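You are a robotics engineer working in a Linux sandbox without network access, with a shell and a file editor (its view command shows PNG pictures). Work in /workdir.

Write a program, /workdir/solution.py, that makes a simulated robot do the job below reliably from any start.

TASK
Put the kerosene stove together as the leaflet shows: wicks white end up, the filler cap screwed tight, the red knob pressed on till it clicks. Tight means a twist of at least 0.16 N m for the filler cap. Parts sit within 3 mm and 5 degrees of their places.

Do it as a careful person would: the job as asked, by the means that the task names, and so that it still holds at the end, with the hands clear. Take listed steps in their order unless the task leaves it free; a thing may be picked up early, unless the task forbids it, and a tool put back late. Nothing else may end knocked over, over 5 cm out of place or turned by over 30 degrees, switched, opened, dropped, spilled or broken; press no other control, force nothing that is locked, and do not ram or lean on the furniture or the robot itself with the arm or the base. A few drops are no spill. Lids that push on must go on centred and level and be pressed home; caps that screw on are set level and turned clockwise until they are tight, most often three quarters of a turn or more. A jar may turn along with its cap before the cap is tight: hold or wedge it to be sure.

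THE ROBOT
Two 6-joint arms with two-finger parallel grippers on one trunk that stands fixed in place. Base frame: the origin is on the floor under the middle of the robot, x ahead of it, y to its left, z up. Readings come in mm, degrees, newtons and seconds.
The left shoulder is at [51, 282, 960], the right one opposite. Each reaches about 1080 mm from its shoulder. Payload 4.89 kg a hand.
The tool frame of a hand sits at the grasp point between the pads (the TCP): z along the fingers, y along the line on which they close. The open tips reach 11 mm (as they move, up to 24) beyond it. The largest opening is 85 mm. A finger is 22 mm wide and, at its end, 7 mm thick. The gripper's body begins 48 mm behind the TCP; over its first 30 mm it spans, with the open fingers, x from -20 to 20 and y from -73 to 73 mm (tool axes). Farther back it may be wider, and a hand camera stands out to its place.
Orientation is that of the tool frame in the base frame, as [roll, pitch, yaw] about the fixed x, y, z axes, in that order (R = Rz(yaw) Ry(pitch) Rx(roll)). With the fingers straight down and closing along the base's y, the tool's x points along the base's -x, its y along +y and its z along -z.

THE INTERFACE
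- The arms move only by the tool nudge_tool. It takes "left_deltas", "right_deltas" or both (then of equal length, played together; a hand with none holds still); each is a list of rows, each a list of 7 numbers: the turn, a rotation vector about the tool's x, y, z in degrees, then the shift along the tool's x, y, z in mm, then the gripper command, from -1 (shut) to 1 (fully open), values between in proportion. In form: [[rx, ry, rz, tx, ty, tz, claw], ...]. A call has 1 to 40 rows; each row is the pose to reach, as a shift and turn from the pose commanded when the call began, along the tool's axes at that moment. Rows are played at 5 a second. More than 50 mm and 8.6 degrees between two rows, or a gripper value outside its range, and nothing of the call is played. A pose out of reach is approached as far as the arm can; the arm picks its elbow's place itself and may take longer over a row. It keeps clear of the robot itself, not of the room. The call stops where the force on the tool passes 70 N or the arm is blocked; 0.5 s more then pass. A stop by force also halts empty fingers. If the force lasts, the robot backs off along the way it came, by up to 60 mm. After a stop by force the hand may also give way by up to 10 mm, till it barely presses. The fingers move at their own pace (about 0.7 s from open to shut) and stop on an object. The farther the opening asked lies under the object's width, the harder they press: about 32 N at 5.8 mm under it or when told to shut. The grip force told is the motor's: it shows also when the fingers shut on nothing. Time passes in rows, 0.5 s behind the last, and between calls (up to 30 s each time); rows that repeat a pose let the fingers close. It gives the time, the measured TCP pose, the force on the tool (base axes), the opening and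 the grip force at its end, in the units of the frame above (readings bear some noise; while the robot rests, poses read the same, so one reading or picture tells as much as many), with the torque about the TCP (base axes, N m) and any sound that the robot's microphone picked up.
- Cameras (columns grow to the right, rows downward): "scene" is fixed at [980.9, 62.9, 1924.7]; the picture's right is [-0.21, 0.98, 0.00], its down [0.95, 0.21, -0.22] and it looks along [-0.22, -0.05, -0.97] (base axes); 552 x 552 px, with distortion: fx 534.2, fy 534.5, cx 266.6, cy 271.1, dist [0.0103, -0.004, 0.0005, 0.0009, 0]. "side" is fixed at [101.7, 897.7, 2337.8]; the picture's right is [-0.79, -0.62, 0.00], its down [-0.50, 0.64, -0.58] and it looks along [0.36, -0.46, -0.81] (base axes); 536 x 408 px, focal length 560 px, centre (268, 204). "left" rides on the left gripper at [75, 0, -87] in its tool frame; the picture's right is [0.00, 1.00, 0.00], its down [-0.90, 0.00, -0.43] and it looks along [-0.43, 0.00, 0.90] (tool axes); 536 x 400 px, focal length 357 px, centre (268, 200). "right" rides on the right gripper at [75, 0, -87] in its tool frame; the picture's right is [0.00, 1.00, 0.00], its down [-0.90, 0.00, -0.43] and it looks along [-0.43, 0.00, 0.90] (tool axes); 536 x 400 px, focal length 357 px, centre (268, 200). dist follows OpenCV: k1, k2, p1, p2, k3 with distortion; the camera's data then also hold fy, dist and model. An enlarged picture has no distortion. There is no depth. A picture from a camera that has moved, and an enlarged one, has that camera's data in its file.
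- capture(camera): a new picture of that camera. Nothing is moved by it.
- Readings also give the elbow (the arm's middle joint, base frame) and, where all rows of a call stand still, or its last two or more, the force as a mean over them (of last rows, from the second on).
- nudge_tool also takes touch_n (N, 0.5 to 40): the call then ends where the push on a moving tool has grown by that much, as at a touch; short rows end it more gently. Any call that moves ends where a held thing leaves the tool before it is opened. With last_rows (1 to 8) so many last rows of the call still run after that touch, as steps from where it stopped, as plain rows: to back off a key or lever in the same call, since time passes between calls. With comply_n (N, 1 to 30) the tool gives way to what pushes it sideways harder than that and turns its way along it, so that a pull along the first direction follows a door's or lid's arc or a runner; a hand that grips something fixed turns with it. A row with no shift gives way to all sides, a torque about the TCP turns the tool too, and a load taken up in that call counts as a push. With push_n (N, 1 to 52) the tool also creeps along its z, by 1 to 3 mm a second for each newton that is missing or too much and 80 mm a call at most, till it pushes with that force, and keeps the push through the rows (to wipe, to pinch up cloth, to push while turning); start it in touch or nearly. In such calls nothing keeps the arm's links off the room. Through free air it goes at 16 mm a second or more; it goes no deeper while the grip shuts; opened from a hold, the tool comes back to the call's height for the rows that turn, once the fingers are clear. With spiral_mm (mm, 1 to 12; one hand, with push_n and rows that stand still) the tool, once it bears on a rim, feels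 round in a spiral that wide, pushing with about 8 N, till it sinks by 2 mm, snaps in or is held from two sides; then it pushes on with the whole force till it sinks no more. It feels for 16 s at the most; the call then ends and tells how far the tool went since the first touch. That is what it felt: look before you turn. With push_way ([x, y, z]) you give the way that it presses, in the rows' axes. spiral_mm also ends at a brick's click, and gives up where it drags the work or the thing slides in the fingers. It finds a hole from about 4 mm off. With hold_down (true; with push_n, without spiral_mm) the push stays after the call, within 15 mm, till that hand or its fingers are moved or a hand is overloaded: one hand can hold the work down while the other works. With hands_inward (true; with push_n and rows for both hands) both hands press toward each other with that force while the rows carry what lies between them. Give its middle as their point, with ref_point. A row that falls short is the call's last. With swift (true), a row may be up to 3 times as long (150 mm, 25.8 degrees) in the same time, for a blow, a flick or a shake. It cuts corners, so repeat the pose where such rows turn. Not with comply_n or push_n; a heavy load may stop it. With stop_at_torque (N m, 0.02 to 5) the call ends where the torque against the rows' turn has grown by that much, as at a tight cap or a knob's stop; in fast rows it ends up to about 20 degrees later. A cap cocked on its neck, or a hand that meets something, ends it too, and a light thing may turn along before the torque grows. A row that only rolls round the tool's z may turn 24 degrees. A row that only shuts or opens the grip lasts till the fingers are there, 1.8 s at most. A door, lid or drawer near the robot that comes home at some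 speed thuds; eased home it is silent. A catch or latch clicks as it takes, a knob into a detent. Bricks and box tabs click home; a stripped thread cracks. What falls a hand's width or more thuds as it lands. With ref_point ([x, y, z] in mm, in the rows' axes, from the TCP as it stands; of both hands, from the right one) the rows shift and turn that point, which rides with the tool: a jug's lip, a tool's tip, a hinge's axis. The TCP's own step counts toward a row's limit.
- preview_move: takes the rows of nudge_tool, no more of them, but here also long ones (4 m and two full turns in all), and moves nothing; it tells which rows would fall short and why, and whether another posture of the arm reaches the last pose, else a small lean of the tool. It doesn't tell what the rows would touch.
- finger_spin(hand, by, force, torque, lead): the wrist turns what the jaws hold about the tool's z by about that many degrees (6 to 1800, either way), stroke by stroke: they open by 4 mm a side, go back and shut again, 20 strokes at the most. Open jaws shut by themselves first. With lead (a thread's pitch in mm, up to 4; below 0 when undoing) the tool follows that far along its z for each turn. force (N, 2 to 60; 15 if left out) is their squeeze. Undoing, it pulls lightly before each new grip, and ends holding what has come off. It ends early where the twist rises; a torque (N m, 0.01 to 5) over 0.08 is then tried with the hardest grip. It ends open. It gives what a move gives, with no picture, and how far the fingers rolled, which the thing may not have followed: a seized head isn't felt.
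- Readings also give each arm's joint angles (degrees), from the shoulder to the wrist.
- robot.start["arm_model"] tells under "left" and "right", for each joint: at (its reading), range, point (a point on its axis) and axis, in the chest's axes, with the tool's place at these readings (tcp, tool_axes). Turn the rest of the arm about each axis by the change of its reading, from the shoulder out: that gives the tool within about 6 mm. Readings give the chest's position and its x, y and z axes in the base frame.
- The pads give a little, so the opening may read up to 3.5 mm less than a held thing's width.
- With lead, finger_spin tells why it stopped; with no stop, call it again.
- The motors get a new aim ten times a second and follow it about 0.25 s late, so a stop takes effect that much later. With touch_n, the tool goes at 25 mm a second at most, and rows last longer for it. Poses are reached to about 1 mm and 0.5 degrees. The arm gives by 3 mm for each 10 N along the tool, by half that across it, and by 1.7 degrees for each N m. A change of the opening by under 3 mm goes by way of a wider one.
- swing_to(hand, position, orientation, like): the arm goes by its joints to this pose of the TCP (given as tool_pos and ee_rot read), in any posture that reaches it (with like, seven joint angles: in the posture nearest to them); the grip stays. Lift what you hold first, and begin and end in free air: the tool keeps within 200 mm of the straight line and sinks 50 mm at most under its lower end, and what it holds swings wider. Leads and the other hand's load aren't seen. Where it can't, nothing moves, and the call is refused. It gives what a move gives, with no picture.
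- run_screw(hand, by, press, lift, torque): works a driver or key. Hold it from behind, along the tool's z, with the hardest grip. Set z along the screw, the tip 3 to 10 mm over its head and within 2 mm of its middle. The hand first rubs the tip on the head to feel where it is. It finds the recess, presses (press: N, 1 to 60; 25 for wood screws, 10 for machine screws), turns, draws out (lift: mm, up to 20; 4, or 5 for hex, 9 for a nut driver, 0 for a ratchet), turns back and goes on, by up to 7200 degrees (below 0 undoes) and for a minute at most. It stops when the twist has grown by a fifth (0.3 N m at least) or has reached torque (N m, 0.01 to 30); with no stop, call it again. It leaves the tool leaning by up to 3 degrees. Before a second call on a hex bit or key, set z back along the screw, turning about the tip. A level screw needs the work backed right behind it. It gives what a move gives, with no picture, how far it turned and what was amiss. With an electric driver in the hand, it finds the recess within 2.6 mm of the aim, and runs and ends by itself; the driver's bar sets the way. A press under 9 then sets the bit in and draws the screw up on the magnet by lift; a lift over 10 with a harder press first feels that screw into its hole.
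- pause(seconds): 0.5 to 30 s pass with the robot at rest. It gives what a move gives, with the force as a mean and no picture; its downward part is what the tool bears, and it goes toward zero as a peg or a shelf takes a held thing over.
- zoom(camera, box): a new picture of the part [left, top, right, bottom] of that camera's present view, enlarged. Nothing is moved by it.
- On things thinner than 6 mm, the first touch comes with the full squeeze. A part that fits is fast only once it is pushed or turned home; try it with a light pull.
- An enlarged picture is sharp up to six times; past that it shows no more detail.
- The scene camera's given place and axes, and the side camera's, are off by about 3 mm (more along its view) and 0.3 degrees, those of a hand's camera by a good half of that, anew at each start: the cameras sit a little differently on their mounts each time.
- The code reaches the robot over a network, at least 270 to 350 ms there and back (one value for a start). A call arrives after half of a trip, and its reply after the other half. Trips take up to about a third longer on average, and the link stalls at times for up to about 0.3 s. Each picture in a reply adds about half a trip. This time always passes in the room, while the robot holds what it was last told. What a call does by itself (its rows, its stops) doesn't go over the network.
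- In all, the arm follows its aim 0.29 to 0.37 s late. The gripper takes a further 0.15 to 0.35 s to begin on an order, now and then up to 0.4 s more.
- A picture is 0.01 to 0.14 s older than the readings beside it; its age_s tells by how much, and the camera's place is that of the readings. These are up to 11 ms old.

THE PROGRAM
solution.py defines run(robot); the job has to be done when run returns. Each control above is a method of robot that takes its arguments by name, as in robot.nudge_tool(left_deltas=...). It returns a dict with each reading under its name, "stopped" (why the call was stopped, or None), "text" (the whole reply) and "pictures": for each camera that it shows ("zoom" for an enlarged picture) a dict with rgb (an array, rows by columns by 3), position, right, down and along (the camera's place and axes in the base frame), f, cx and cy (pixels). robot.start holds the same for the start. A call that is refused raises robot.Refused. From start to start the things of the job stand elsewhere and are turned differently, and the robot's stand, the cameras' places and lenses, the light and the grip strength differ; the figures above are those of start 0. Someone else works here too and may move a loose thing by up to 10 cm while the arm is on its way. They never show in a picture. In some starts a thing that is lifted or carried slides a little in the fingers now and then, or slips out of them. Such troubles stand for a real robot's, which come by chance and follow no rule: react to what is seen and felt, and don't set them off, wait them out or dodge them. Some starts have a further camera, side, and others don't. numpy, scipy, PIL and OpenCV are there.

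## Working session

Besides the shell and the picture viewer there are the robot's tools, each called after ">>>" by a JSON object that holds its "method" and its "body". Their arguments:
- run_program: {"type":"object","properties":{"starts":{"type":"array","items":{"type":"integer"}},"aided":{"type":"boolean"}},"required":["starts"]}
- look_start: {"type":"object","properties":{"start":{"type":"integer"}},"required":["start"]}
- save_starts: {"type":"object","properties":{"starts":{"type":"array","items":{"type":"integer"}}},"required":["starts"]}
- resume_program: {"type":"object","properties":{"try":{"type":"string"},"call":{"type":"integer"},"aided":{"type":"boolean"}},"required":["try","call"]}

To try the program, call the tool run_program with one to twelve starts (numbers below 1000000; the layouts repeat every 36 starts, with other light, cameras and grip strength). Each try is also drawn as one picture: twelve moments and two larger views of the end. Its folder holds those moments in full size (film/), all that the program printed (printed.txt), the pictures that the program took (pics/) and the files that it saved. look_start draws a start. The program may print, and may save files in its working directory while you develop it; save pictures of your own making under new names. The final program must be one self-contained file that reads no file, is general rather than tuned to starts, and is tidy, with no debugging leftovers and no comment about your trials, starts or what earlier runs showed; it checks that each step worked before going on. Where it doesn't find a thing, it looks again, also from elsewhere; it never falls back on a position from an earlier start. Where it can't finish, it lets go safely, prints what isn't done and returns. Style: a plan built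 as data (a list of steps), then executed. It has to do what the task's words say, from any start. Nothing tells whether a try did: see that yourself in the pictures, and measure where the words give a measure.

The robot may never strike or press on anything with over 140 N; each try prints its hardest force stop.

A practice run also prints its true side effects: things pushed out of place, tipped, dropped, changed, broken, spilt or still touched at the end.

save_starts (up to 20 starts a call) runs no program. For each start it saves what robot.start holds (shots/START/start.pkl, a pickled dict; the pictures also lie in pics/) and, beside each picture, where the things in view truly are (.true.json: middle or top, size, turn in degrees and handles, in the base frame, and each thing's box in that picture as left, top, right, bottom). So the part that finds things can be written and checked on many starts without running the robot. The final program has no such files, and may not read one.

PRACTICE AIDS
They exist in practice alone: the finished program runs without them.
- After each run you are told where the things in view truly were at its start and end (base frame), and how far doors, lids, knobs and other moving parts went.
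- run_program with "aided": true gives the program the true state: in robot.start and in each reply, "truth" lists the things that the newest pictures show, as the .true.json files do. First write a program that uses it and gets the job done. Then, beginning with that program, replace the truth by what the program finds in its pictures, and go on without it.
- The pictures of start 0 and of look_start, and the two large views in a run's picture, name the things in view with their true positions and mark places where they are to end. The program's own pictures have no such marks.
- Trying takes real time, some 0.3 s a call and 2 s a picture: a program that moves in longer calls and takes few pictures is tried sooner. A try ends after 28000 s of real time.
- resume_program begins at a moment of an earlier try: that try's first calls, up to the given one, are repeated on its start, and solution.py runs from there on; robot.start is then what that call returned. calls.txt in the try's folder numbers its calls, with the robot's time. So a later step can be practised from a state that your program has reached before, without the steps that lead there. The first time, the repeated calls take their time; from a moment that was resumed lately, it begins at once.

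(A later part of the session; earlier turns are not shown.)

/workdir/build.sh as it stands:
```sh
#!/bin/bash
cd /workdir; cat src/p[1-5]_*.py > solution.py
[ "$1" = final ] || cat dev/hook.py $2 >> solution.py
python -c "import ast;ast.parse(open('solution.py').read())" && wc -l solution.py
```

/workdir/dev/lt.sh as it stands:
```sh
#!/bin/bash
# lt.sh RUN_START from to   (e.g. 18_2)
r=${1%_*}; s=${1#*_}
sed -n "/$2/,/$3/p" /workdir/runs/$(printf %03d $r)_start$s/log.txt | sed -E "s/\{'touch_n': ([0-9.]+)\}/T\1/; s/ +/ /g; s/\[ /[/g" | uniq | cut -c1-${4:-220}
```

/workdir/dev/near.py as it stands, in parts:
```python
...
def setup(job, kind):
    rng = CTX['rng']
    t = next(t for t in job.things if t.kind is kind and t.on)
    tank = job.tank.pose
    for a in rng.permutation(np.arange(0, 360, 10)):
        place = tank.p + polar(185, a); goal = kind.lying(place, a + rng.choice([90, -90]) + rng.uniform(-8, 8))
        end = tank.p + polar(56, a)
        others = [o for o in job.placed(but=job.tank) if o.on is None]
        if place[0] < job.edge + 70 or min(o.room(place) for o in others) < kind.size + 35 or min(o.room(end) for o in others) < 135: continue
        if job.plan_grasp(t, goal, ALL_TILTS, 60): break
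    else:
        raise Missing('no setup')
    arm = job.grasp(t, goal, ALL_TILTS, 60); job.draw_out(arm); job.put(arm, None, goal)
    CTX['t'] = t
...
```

```bash
cd /workdir; sed -i 's/rng.permutation(np.arange(0, 360, 10))/rng.permutation(np.arange(75, 290, 5))/; s/place = tank.p + polar(185, a)/place = tank.p + polar(170, a)/; s/end = tank.p + polar(56, a)/end = tank.p + polar(42, a)/; s/job.edge + 70/job.edge + 45/' dev/near.py; sed -i 's/if job.plan_grasp(t, goal, ALL_TILTS, 60): break/if (job.plan_grasp(t, goal, ALL_TILTS, 60) or [0])[0] is job.nearest_arm(t.middle): break/' dev/near.py; ./build.sh dev dev/near.py
```

```text
2077 solution.py
```

>>> {"method": "run_program", "body": {"starts": [2,3,4,6,9,10,12,13]}}

```text
start 2: the program ran to its end; ended at 116 s after 49 calls; force stops 0; side effects: none; picture: runs/041_start2/film.png
truly, at the start (base frame, mm): stove tank middle [871.0, -9.0, 794.0], turned -88.0 degrees; wick middle [742.0, -190.0, 766.0], turned -93.0 degrees; wick middle [740.0, -226.0, 766.0], turned -93.0 degrees; wick middle [739.0, -262.0, 766.0], turned -93.0 degrees; wick middle [737.0, -298.0, 766.0], turned -93.0 degrees; wick middle [780.0, -192.0, 766.0], turned -93.0 degrees; wick middle [778.0, -228.0, 766.0], turned -93.0 degrees; wick middle [776.0, -264.0, 766.0], turned -93.0 degrees; wick middle [775.0, -300.0, 766.0], turned -93.0 degrees; inner chimney middle [869.0, -467.0, 777.0], turned 122.0 degrees; outer chimney middle [1066.0, -461.0, 787.0], turned -163.0 degrees; heat shield middle [978.0, -251.0, 795.0], turned -85.0 degrees; flame spreader middle [850.0, -265.0, 753.0], turned -89.0 degrees; stove post middle [723.0, 396.0, 818.0], turned -90.0 degrees; stove post middle [723.0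, 350.0, 818.0], turned -90.0 degrees; stove post middle [722.0, 304.0, 818.0], turned -90.0 degrees
truly, at the end (base frame, mm): stove tank middle [818.0, -9.0, 794.0], turned -88.0 degrees; wick middle [742.0, -190.0, 766.0], turned -93.0 degrees; wick middle [740.0, -226.0, 766.0], turned -93.0 degrees; wick middle [739.0, -262.0, 766.0], turned -93.0 degrees; wick middle [737.0, -298.0, 766.0], turned -93.0 degrees; wick middle [780.0, -192.0, 766.0], turned -93.0 degrees; wick middle [778.0, -228.0, 766.0], turned -93.0 degrees; wick middle [776.0, -264.0, 766.0], turned -93.0 degrees; wick middle [775.0, -300.0, 766.0], turned -93.0 degrees; inner chimney middle [869.0, -467.0, 777.0], turned 122.0 degrees; outer chimney middle [1066.0, -461.0, 787.0], turned -163.0 degrees; heat shield middle [978.0, -251.0, 795.0], turned -85.0 degrees; flame spreader middle [850.0, -265.0, 753.0], turned -89.0 degrees; stove post middle [723.0, 396.0, 818.0], turned -90.0 degrees; stove post middle [723.0, 350.0, 818.0], turned -90.0 degrees; stove post middle [722.0, 304.0, 818.0], turned -90.0 degrees
setup: no setup #25
Not done: setup; push; put post 1 in; take the hands away #25
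END 150s real #25

start 3: the program ran to its end; ended at 1760 s after 428 calls; force stops 0; side effects: none; picture: runs/041_start3/film.png
truly, at the start (base frame, mm): stove tank middle [865.0, -25.0, 794.0], turned 113.0 degrees; wick middle [688.0, -288.0, 766.0], turned -92.0 degrees; wick middle [686.0, -324.0, 766.0], turned -92.0 degrees; wick middle [685.0, -360.0, 766.0], turned -92.0 degrees; wick middle [684.0, -396.0, 766.0], turned -92.0 degrees; wick middle [726.0, -289.0, 766.0], turned -92.0 degrees; wick middle [724.0, -325.0, 766.0], turned -92.0 degrees; wick middle [723.0, -361.0, 766.0], turned -92.0 degrees; wick middle [722.0, -397.0, 766.0], turned -92.0 degrees; inner chimney middle [816.0, -592.0, 777.0], turned 171.0 degrees; outer chimney middle [937.0, -519.0, 787.0], turned 56.0 degrees; heat shield middle [962.0, -333.0, 795.0], turned -18.0 degrees; flame spreader middle [807.0, -312.0, 753.0], turned -85.0 degrees; stove post middle [699.0, 358.0, 818.0], turned -98.0 degrees; stove post middle [692.0, 313.0, 818.0], turned -98.0 degrees; stove post middle [686.0, 267.0, 818.0], turned -98.0 degrees
truly, at the end (base frame, mm): stove tank middle [788.0, -37.0, 794.0], turned 114.0 degrees; wick middle [688.0, -288.0, 766.0], turned -92.0 degrees; wick middle [686.0, -324.0, 766.0], turned -92.0 degrees; wick middle [685.0, -360.0, 766.0], turned -92.0 degrees; wick middle [684.0, -396.0, 766.0], turned -92.0 degrees; wick middle [726.0, -289.0, 766.0], turned -92.0 degrees; wick middle [724.0, -325.0, 766.0], turned -92.0 degrees; wick middle [723.0, -361.0, 766.0], turned -92.0 degrees; wick middle [659.0, -91.0, 744.0], turned -124.0 degrees; inner chimney middle [816.0, -592.0, 777.0], turned 171.0 degrees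; outer chimney middle [937.0, -519.0, 787.0], turned 56.0 degrees; heat shield middle [962.0, -333.0, 795.0], turned -18.0 degrees; flame spreader middle [807.0, -312.0, 753.0], turned -85.0 degrees; stove post middle [699.0, 358.0, 818.0], turned -98.0 degrees; stove post middle [692.0, 313.0, 818.0], turned -98.0 degrees; stove post middle [686.0, 267.0, 818.0], turned -98.0 degrees
put on None [684.8 -127.7 744.0 lean 90.0 yaw -21.8] #26
found wick on None [ 702 -140  744] lean 90 to -35  #54
setup [ 702.1 -140.9  744.8] R 135.0 at -130 #54
dragged [ 679.3 -123.3  744. ] R 139.0 #57
dragged [ 656.5 -107.1  744. ] R 149.1 #60
dragged [ 677.3 -119.4  744.2] R 138.2 #63
dragged [ 654.6 -102.7  743.6] R 148.9 #66
dragged [ 675.2 -116.3  744.5] R 138.0 #69
dragged [651.1 -99.9 744.8] R 150.8 #72
put wick 1 in: there is no way to grip the wick #72
dragged [ 672.8 -113.2  744.4] R 138.3 #86
dragged [653.4 -97.7 745.1] R 147.9 #89
dragged [629.1 -81.3 745.5] R 165.2 #92
dragged [653.8 -96.6 745.1] R 147.0 #95
dragged [632.8 -81.9 744.7] R 161.7 #98
dragged [656.7 -97.3 743.9] R 144.6 #101
put wick 1 in: there is no way to grip the wick #101
dragged [632.8 -80.6 744.9] R 161.3 #115
dragged [656.9 -96.3 744. ] R 144.1 #118
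dragged [633.9 -79.3 743.6] R 159.9 #121
dragged [658.3 -97.2 744.7] R 143.1 #124
dragged [634.2 -80.7 744.1] R 160.0 #127
dragged [658.3 -97.7 743.6] R 143.4 #130
put wick 1 in: there is no way to grip the wick #130
dragged [637.2 -81.5 744.1] R 157.3 #144
dragged [660.3 -95.3 744.2] R 140.6 #147
dragged [636.6 -79.1 744.4] R 157.3 #150
dragged [660.9 -95.3 744.4] R 140.0 #153
dragged [636.5 -78.8 744.7] R 157.3 #156
dragged [658.6 -91.1 744.5] R 140.4 #159
put wick 1 in: there is no way to grip the wick #159
Not done: put wick 1 in; take the hands away #159
END 2503s real #159

start 4: the program ran to its end; ended at 1353 s after 361 calls; force stops 0; side effects: none; picture: runs/041_start4/film.png
truly, at the start (base frame, mm): stove tank middle [840.0, 18.0, 794.0], turned -62.0 degrees; wick middle [665.0, -204.0, 766.0], turned -84.0 degrees; wick middle [668.0, -240.0, 766.0], turned -84.0 degrees; wick middle [672.0, -276.0, 766.0], turned -84.0 degrees; wick middle [676.0, -312.0, 766.0], turned -84.0 degrees; wick middle [702.0, -200.0, 766.0], turned -84.0 degrees; wick middle [706.0, -236.0, 766.0], turned -84.0 degrees; wick middle [710.0, -272.0, 766.0], turned -84.0 degrees; wick middle [714.0, -308.0, 766.0], turned -84.0 degrees; inner chimney middle [739.0, -402.0, 777.0], turned -102.0 degrees; outer chimney middle [982.0, -447.0, 787.0], turned -111.0 degrees; heat shield middle [964.0, -269.0, 795.0], turned -78.0 degrees; flame spreader middle [803.0, -308.0, 753.0], turned -109.0 degrees; stove post middle [672.0, 372.0, 818.0], turned -95.0 degrees; stove post middle [668.0, 327.0, 818.0], turned -95.0 degrees; stove post middle [664.0, 281.0, 818.0], turned -95.0 degrees
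truly, at the end (base frame, mm): stove tank middle [810.0, 34.0, 794.0], turned -62.0 degrees; wick middle [667.0, -224.0, 766.0], turned -84.0 degrees; wick middle [671.0, -260.0, 766.0], turned -84.0 degrees; wick middle [674.0, -296.0, 766.0], turned -84.0 degrees; wick middle [678.0, -332.0, 766.0], turned -84.0 degrees; wick middle [705.0, -220.0, 766.0], turned -84.0 degrees; wick middle [708.0, -256.0, 766.0], turned -84.0 degrees; wick middle [712.0, -292.0, 766.0], turned -84.0 degrees; wick middle [716.0, -328.0, 766.0], turned -84.0 degrees; inner chimney middle [739.0, -402.0, 777.0], turned -102.0 degrees; outer chimney middle [982.0, -447.0, 787.0], turned -111.0 degrees; heat shield middle [964.0, -269.0, 795.0], turned -78.0 degrees; flame spreader middle [803.0, -308.0, 753.0], turned -109.0 degrees; stove post middle [672.0, 372.0, 818.0], turned -95.0 degrees; stove post middle [668.0, 327.0, 818.0], turned -95.0 degrees; stove post middle [664.0, 281.0, 818.0], turned -95.0 degrees
put on None [718.1 155.8 746.0 lean 90.0 yaw -172.6] #24
found post on None [ 732 -252  760] lean 88 to -84  #101
setup [ 732.7 -252.6  760.9] R 296.9 at -105 #101
put post 1 in: the post is not where it was expected #104
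found post on None [ 721 -252  757] lean 87 to -84  #130
put post 1 in: the post is not where it was expected #133
found post on None [687  91 744] lean 90 to -115  #199
The stove is put together. #209
END 1844s real #209

start 6: the program ran to its end; ended at 112 s after 45 calls; force stops 0; side effects: none; picture: runs/041_start6/film.png
truly, at the start (base frame, mm): stove tank middle [908.0, 39.0, 794.0], turned -91.0 degrees; wick middle [702.0, -187.0, 766.0], turned -85.0 degrees; wick middle [705.0, -223.0, 766.0], turned -85.0 degrees; wick middle [708.0, -259.0, 766.0], turned -85.0 degrees; wick middle [711.0, -295.0, 766.0], turned -85.0 degrees; wick middle [740.0, -184.0, 766.0], turned -85.0 degrees; wick middle [743.0, -220.0, 766.0], turned -85.0 degrees; wick middle [746.0, -256.0, 766.0], turned -85.0 degrees; wick middle [749.0, -292.0, 766.0], turned -85.0 degrees; inner chimney middle [883.0, -417.0, 777.0], turned 173.0 degrees; outer chimney middle [1028.0, -386.0, 787.0], turned 176.0 degrees; heat shield middle [960.0, -182.0, 795.0], turned -90.0 degrees; flame spreader middle [834.0, -199.0, 753.0], turned -104.0 degrees; stove post middle [746.0, 468.0, 818.0], turned -103.0 degrees; stove post middle [736.0, 423.0, 818.0], turned -103.0 degrees; stove post middle [726.0, 378.0, 818.0], turned -103.0 degrees
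truly, at the end (base frame, mm): stove tank middle [815.0, 8.0, 794.0], turned -90.0 degrees; wick middle [702.0, -187.0, 766.0], turned -85.0 degrees; wick middle [705.0, -223.0, 766.0], turned -85.0 degrees; wick middle [708.0, -259.0, 766.0], turned -85.0 degrees; wick middle [711.0, -295.0, 766.0], turned -85.0 degrees; wick middle [740.0, -184.0, 766.0], turned -85.0 degrees; wick middle [743.0, -220.0, 766.0], turned -85.0 degrees; wick middle [746.0, -256.0, 766.0], turned -85.0 degrees; wick middle [749.0, -292.0, 766.0], turned -85.0 degrees; inner chimney middle [883.0, -417.0, 777.0], turned 173.0 degrees; outer chimney middle [1028.0, -386.0, 787.0], turned 176.0 degrees; heat shield middle [960.0, -182.0, 795.0], turned -90.0 degrees; flame spreader middle [834.0, -199.0, 753.0], turned -104.0 degrees; stove post middle [746.0, 468.0, 818.0], turned -103.0 degrees; stove post middle [736.0, 423.0, 818.0], turned -103.0 degrees; stove post middle [726.0, 378.0, 818.0], turned -103.0 degrees
setup: no setup #24
Not done: setup; push; put post 1 in; take the hands away #24
END 146s real #24

start 9: the program ran to its end; ended at 1081 s after 360 calls; force stops 0; side effects: ks wick7 on the floor; picture: runs/041_start9/film.png
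truly, at the start (base frame, mm): stove tank middle [854.0, 89.0, 794.0], turned -91.0 degrees; wick middle [719.0, -79.0, 766.0], turned -104.0 degrees; wick middle [710.0, -114.0, 766.0], turned -104.0 degrees; wick middle [701.0, -149.0, 766.0], turned -104.0 degrees; wick middle [692.0, -184.0, 766.0], turned -104.0 degrees; wick middle [756.0, -89.0, 766.0], turned -104.0 degrees; wick middle [747.0, -123.0, 766.0], turned -104.0 degrees; wick middle [738.0, -158.0, 766.0], turned -104.0 degrees; wick middle [729.0, -193.0, 766.0], turned -104.0 degrees; inner chimney middle [652.0, -294.0, 777.0], turned 28.0 degrees; outer chimney middle [833.0, -417.0, 787.0], turned -68.0 degrees; heat shield middle [941.0, -171.0, 795.0], turned -77.0 degrees; flame spreader middle [774.0, -278.0, 753.0], turned -114.0 degrees; stove post middle [675.0, 462.0, 818.0], turned -88.0 degrees; stove post middle [676.0, 416.0, 818.0], turned -88.0 degrees; stove post middle [678.0, 370.0, 818.0], turned -88.0 degrees
truly, at the end (base frame, mm): stove tank middle [825.0, 71.0, 794.0], turned -90.0 degrees; wick middle [719.0, -79.0, 766.0], turned -104.0 degrees; wick middle [710.0, -114.0, 766.0], turned -104.0 degrees; wick middle [701.0, -149.0, 766.0], turned -104.0 degrees; wick middle [692.0, -184.0, 766.0], turned -104.0 degrees; wick middle [756.0, -89.0, 766.0], turned -104.0 degrees; wick middle [747.0, -123.0, 766.0], turned -104.0 degrees; wick middle [738.0, -158.0, 766.0], turned -104.0 degrees; wick middle [392.0, 83.0, 4.0], turned 8.0 degrees; inner chimney middle [652.0, -294.0, 777.0], turned 28.0 degrees; outer chimney middle [833.0, -417.0, 787.0], turned -68.0 degrees; heat shield middle [941.0, -171.0, 795.0], turned -77.0 degrees; flame spreader middle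 [774.0, -278.0, 753.0], turned -114.0 degrees; stove post middle [675.0, 462.0, 818.0], turned -88.0 degrees; stove post middle [676.0, 416.0, 818.0], turned -88.0 degrees; stove post middle [678.0, 370.0, 818.0], turned -88.0 degrees
put on None [717.4 -15.0 744.0 lean 90.0 yaw 119.8] #25
found wick on None [709   5 743] lean 88 to 119  #53
setup [709.6   5.2 743.2] R 133.3 at -151 #53
dragged [699.3  26.8 744. ] R 133.9 #56
dragged [687.1  52.4 744.8] R 140.0 #59
put wick 1 in: the wick slipped out of the fingers #64
put wick 1 in: the wick is not found #203
Not done: put wick 1 in; take the hands away #203
END 1539s real #203

start 10: the program ran to its end; ended at 677 s after 228 calls; force stops 0; side effects: none; picture: runs/041_start10/film.png
truly, at the start (base frame, mm): stove tank middle [835.0, -44.0, 794.0], turned -98.0 degrees; wick middle [653.0, -257.0, 766.0], turned -80.0 degrees; wick middle [659.0, -292.0, 766.0], turned -80.0 degrees; wick middle [666.0, -328.0, 766.0], turned -80.0 degrees; wick middle [672.0, -363.0, 766.0], turned -80.0 degrees; wick middle [690.0, -250.0, 766.0], turned -80.0 degrees; wick middle [696.0, -285.0, 766.0], turned -80.0 degrees; wick middle [703.0, -321.0, 766.0], turned -80.0 degrees; wick middle [709.0, -356.0, 766.0], turned -80.0 degrees; inner chimney middle [823.0, -404.0, 777.0], turned 109.0 degrees; outer chimney middle [953.0, -496.0, 787.0], turned -84.0 degrees; heat shield middle [956.0, -304.0, 795.0], turned -91.0 degrees; flame spreader middle [821.0, -245.0, 753.0], turned 164.0 degrees; stove post middle [692.0, 320.0, 818.0], turned -89.0 degrees; stove post middle [692.0, 274.0, 818.0], turned -89.0 degrees; stove post middle [693.0, 228.0, 818.0], turned -89.0 degrees
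truly, at the end (base frame, mm): stove tank middle [812.0, -71.0, 794.0], turned -98.0 degrees; wick middle [659.0, -292.0, 766.0], turned -80.0 degrees; wick middle [665.0, -328.0, 766.0], turned -80.0 degrees; wick middle [672.0, -363.0, 766.0], turned -80.0 degrees; wick middle [696.0, -285.0, 766.0], turned -80.0 degrees; wick middle [703.0, -321.0, 766.0], turned -80.0 degrees; wick middle [661.0, -146.0, 744.0], turned -113.0 degrees; inner chimney middle [823.0, -404.0, 777.0], turned 109.0 degrees; outer chimney middle [953.0, -496.0, 787.0], turned -84.0 degrees; heat shield middle [961.0, -306.0, 795.0], turned -91.0 degrees; flame spreader middle [821.0, -245.0, 753.0], turned 164.0 degrees; stove post middle [692.0, 320.0, 818.0], turned -89.0 degrees; stove post middle [692.0, 274.0, 818.0], turned -89.0 degrees; stove post middle [693.0, 228.0, 818.0], turned -89.0 degrees; stove post middle [693.0, 182.0, 818.0], turned -89.0 degrees; pan support middle [881.0, 259.0, 751.0], turned -167.0 degrees
put on None [719.3 -172.4 744.0 lean 90.0 yaw 7.8] #25
found wick on None [ 730 -176  744] lean 91 to -19  #53
setup [ 730.5 -176.6  744.5] R 134.0 at -128 #53
dragged [ 714.7 -169.2  744.1] R 138.9 #56
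dragged [ 698.  -160.9  744.6] R 145.8 #59
dragged [ 680.2 -153.   744.3] R 155.8 #62
dragged [ 661.6 -145.4  744.8] R 168.4 #65
put wick 1 in: there is no way to grip the wick #68
put wick 1 in: the fingers met something above the wick #84
put wick 1 in: the fingers met something above the wick #100
put wick 1 in: the fingers met something above the wick #116
Not done: put wick 1 in; take the hands away #116
END 989s real #116

start 12: the program ran to its end; ended at 1742 s after 434 calls; force stops 0; side effects: none; picture: runs/041_start12/film.png
truly, at the start (base frame, mm): stove tank middle [880.0, 42.0, 794.0], turned -87.0 degrees; wick middle [671.0, -151.0, 766.0], turned -79.0 degrees; wick middle [678.0, -186.0, 766.0], turned -79.0 degrees; wick middle [685.0, -222.0, 766.0], turned -79.0 degrees; wick middle [691.0, -257.0, 766.0], turned -79.0 degrees; wick middle [708.0, -144.0, 766.0], turned -79.0 degrees; wick middle [715.0, -179.0, 766.0], turned -79.0 degrees; wick middle [722.0, -214.0, 766.0], turned -79.0 degrees; wick middle [729.0, -250.0, 766.0], turned -79.0 degrees; inner chimney middle [780.0, -467.0, 777.0], turned 101.0 degrees; outer chimney middle [996.0, -366.0, 787.0], turned 79.0 degrees; heat shield middle [910.0, -182.0, 795.0], turned -90.0 degrees; flame spreader middle [811.0, -347.0, 753.0], turned -171.0 degrees; stove post middle [675.0, 470.0, 818.0], turned -93.0 degrees; stove post middle [672.0, 424.0, 818.0], turned -93.0 degrees; stove post middle [670.0, 379.0, 818.0], turned -93.0 degrees
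truly, at the end (base frame, mm): stove tank middle [773.0, 9.0, 794.0], turned -87.0 degrees; wick middle [671.0, -151.0, 766.0], turned -79.0 degrees; wick middle [678.0, -186.0, 766.0], turned -79.0 degrees; wick middle [685.0, -222.0, 766.0], turned -79.0 degrees; wick middle [708.0, -144.0, 766.0], turned -79.0 degrees; wick middle [617.0, 68.0, 744.0], turned -152.0 degrees; inner chimney middle [780.0, -467.0, 777.0], turned 101.0 degrees; outer chimney middle [996.0, -366.0, 787.0], turned 79.0 degrees; heat shield middle [910.0, -182.0, 795.0], turned -90.0 degrees; flame spreader middle [811.0, -347.0, 753.0], turned -171.0 degrees; stove post middle [675.0, 470.0, 818.0], turned -93.0 degrees; stove post middle [672.0, 424.0, 818.0], turned -93.0 degrees; stove post middle [670.0, 379.0, 818.0], turned -93.0 degrees; stove post middle [667.0, 333.0, 818.0], turned -93.0 degrees; pan support middle [899.0, 349.0, 751.0], turned -153.0 degrees; filler cap middle [684.0, 204.0, 748.0], turned -143.0 degrees
put on None [645.7 -40.4 744.0 lean 90.0 yaw 136.9] #27
found wick on None [657 -58 743] lean 88 to -63  #56
setup [657.3 -58.7 743.8] R 134.8 at -150 #56
dragged [648.1 -35.1 744. ] R 133.3 #59
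dragged [661.3 -57.1 743.9] R 130.5 #62
dragged [650.5 -33.7 743.9] R 130.6 #65
dragged [638.2  -8.8 744.2] R 136.8 #68
dragged [628.6  14.8 744.3] R 145.4 #71
dragged [616.6  38.7 744.1] R 160.0 #74
put wick 1 in: there is no way to grip the wick #74
dragged [629.8  15.9 744. ] R 144.2 #88
dragged [617.   40.4 743.9] R 160.0 #91
dragged [631.5  16.8 743.8] R 142.5 #94
dragged [618.   42.4 743.4] R 159.4 #97
dragged [629.1  24.9 744. ] R 145.6 #100
dragged [616.7  49.3 744.1] R 162.3 #103
put wick 1 in: there is no way to grip the wick #103
dragged [630.8  26.5 744.4] R 144.1 #117
dragged [618.4  51.  743.6] R 161.0 #120
dragged [630.1  31.5 743.9] R 145.5 #123
dragged [618.1  56.5 744. ] R 162.8 #126
dragged [630.9  36.7 744.1] R 145.6 #129
dragged [617.4  62.  743.9] R 165.1 #132
put wick 1 in: there is no way to grip the wick #132
dragged [629.9  41.7 744.2] R 147.6 #146
dragged [616.5  67.  744.2] R 167.7 #149
dragged [630.2  41.8 744.1] R 147.4 #152
dragged [617.9  66.6 744.4] R 166.3 #155
dragged [630.9  42.5 744. ] R 146.8 #158
dragged [617.5  67.9 743.8] R 167.0 #161
put wick 1 in: there is no way to grip the wick #161
Not done: put wick 1 in; take the hands away #161
END 2860s real #161

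start 13: the program ran to its end; ended at 116 s after 45 calls; force stops 0; side effects: none; picture: runs/041_start13/film.png
truly, at the start (base frame, mm): stove tank middle [882.0, -5.0, 794.0], turned 88.0 degrees; wick middle [671.0, -136.0, 766.0], turned -85.0 degrees; wick middle [674.0, -172.0, 766.0], turned -85.0 degrees; wick middle [677.0, -208.0, 766.0], turned -85.0 degrees; wick middle [680.0, -244.0, 766.0], turned -85.0 degrees; wick middle [709.0, -133.0, 766.0], turned -85.0 degrees; wick middle [712.0, -169.0, 766.0], turned -85.0 degrees; wick middle [715.0, -205.0, 766.0], turned -85.0 degrees; wick middle [718.0, -241.0, 766.0], turned -85.0 degrees; inner chimney middle [811.0, -462.0, 777.0], turned -78.0 degrees; outer chimney middle [966.0, -455.0, 787.0], turned 175.0 degrees; heat shield middle [989.0, -240.0, 795.0], turned 96.0 degrees; flame spreader middle [845.0, -340.0, 753.0], turned 119.0 degrees; stove post middle [676.0, 383.0, 818.0], turned -93.0 degrees; stove post middle [673.0, 337.0, 818.0], turned -93.0 degrees; stove post middle [671.0, 291.0, 818.0], turned -93.0 degrees
truly, at the end (base frame, mm): stove tank middle [852.0, 58.0, 794.0], turned 88.0 degrees; wick middle [671.0, -136.0, 766.0], turned -85.0 degrees; wick middle [674.0, -172.0, 766.0], turned -85.0 degrees; wick middle [677.0, -208.0, 766.0], turned -85.0 degrees; wick middle [680.0, -244.0, 766.0], turned -85.0 degrees; wick middle [709.0, -133.0, 766.0], turned -85.0 degrees; wick middle [712.0, -169.0, 766.0], turned -85.0 degrees; wick middle [715.0, -205.0, 766.0], turned -85.0 degrees; wick middle [718.0, -241.0, 766.0], turned -85.0 degrees; inner chimney middle [811.0, -462.0, 777.0], turned -78.0 degrees; outer chimney middle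 [966.0, -455.0, 787.0], turned 175.0 degrees; heat shield middle [989.0, -240.0, 795.0], turned 96.0 degrees; flame spreader middle [845.0, -340.0, 753.0], turned 119.0 degrees; stove post middle [676.0, 383.0, 818.0], turned -93.0 degrees; stove post middle [673.0, 337.0, 818.0], turned -93.0 degrees; stove post middle [671.0, 291.0, 818.0], turned -93.0 degrees
setup: no setup #24
Not done: setup; push; put post 1 in; take the hands away #24
END 147s real #24
```

```bash
cd /workdir; f() { grep -v "LEAD\|see [^w]" | awk '{k=$1 $3} k!=p{n=0} {p=k; if(n++<1)print}' | cut -c1-200; }; dev/lt.sh 41_9 "dragged .687" "slipped" 200 | f; echo; dev/lt.sh 41_10 "dragged .661" "met something" 200 | f | grep -v "see wick block"; python dev/lv.py 41_10 "[65,66,67,82,83]" 3 0.8; cp /tmp/v.png /tmp/v1.png;  python dev/lv.py 41_9 "[59,60,61,62,63]" 3 0.8
```

```text
dragged [687.1 52.4 744.8] R 140.0
 121l t376 n8 [670. 61.9 1014.2] F[0.4 -0.2 0.1] g85.1/0 
 123l t379 n8 [653.4 180.2 981. ] F[0.6 0.5 -0.2] g85.1/0 
 125l t384 n14 [559.8 18.8 982.4] F[0.3 0.2 0.8] g85.1/0 
 see wick [59, 60, 61] 0.74/174 [697.5 34.0 744.5 lean 89.9 yaw -151.1]
 127l t393 n13 [399. 329.6 1040.6] F[0.3 0.3 -0.3] g85.1/0 
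 128r t398 n20 [658.1 96.3 890.7] F[0.3 -0.6 -0.2] g22.0/0 
 see wick [62] 0.68/31 [696.9 34.4 743.6 lean 89.9 yaw -151.0]
 see wick block [62] 0.94/35 [723.3 -135.3 740.0 lean 0.0 yaw 75.6]
 130r t405 n23 [656.3 97.5 787.1] F[0.3 -0.3 -1.1] g22.0/0 T4 
 see wick [63] 0.79/58 [697.0 35.1 742.1 lean 86.4 yaw -156.3]
 132r t408 n2 [658.2 97.5 788.7] F[0.1 0.6 0.4] g22.0/0 T4 
 133r t410 n9 [669.3 77.6 764.9] F[-0.1 -0.6 0.9] g22.0/0 T4 TOUCH@9
 134r t412 n2 [669.5 77.5 765.3] F[0.1 0.2 0.3] g22.0/0 
 135r t414 n2 [669.5 77.6 765.2] F[1.3 0.3 -0.3] g7.8/39 
 GRASP wick right head 119 tilt 58 gap 7.8 hold [7.7 0. 55.1]
 136r t416 n6 [669.4 77.3 797.6] F[-0.7 0. 0. ] g7.8/39 T12 
 137r t419 n5 [667.8 77.3 919.3] F[-0.3 -0.3 0.1] g7.8/39 
 138r t421 n33 [678.1 74.1 919.9] F[-0.8 -0.4 0.6] g0.1/30 heard: thud | stopped in row 5 (right hand): the held thing left the tool; the commanded pose is now the measured one
put wick 1 in: the wick slipped out of the fingers

(640, 1287, 3)
(640, 1287, 3)
```

View /tmp/v1.png

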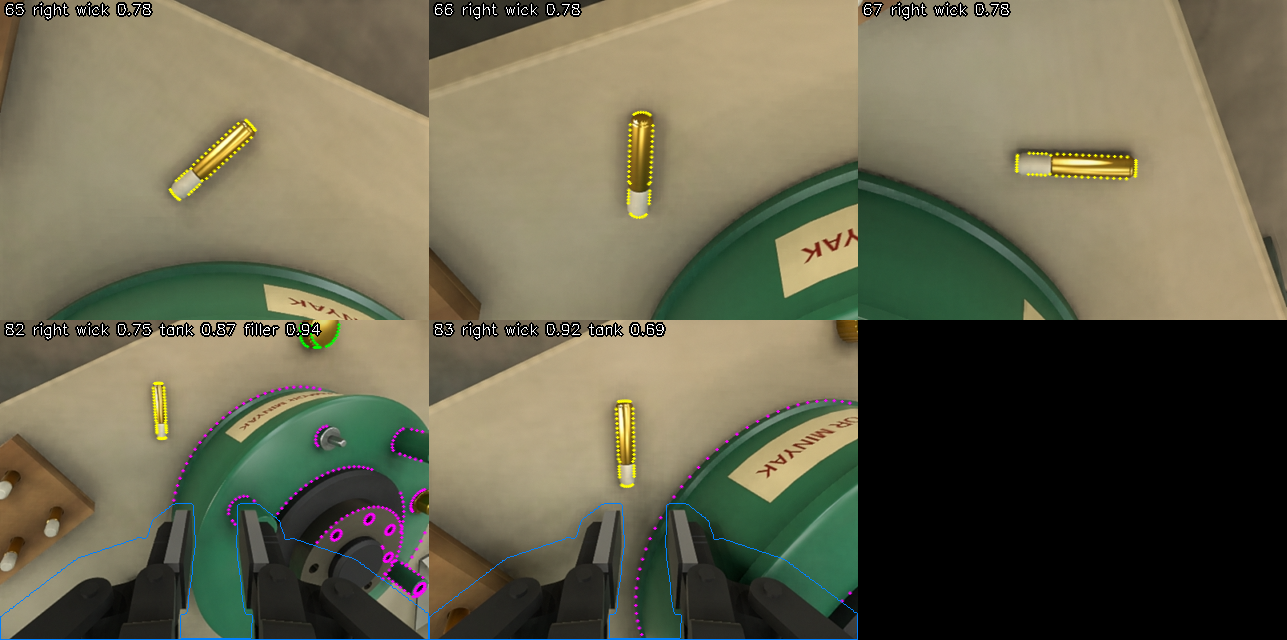

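View /tmp/v.png

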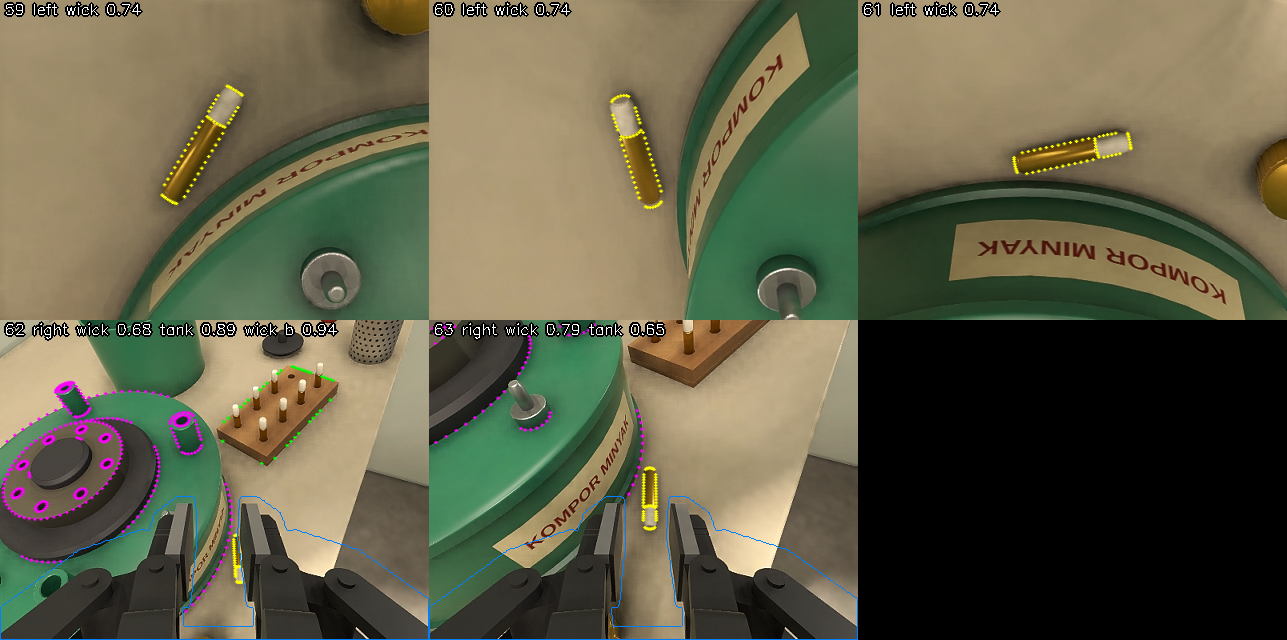

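```bash
cd /workdir; ls; wc -l src/*; cat build.sh
```

```text
build.sh
dev
mont.py
old
pics
runs
shots
show_truth.py
solution.py
src
start0
  430 src/p1_parts.py
  357 src/p2_sight.py
  334 src/p3_arm.py
  321 src/p4_bench.py
  514 src/p5_job.py
 1956 total
#!/bin/bash
cd /workdir; cat src/p[1-5]_*.py > solution.py
[ "$1" = final ] || cat dev/hook.py $2 >> solution.py
python -c "import ast;ast.parse(open('solution.py').read())" && wc -l solution.py
```

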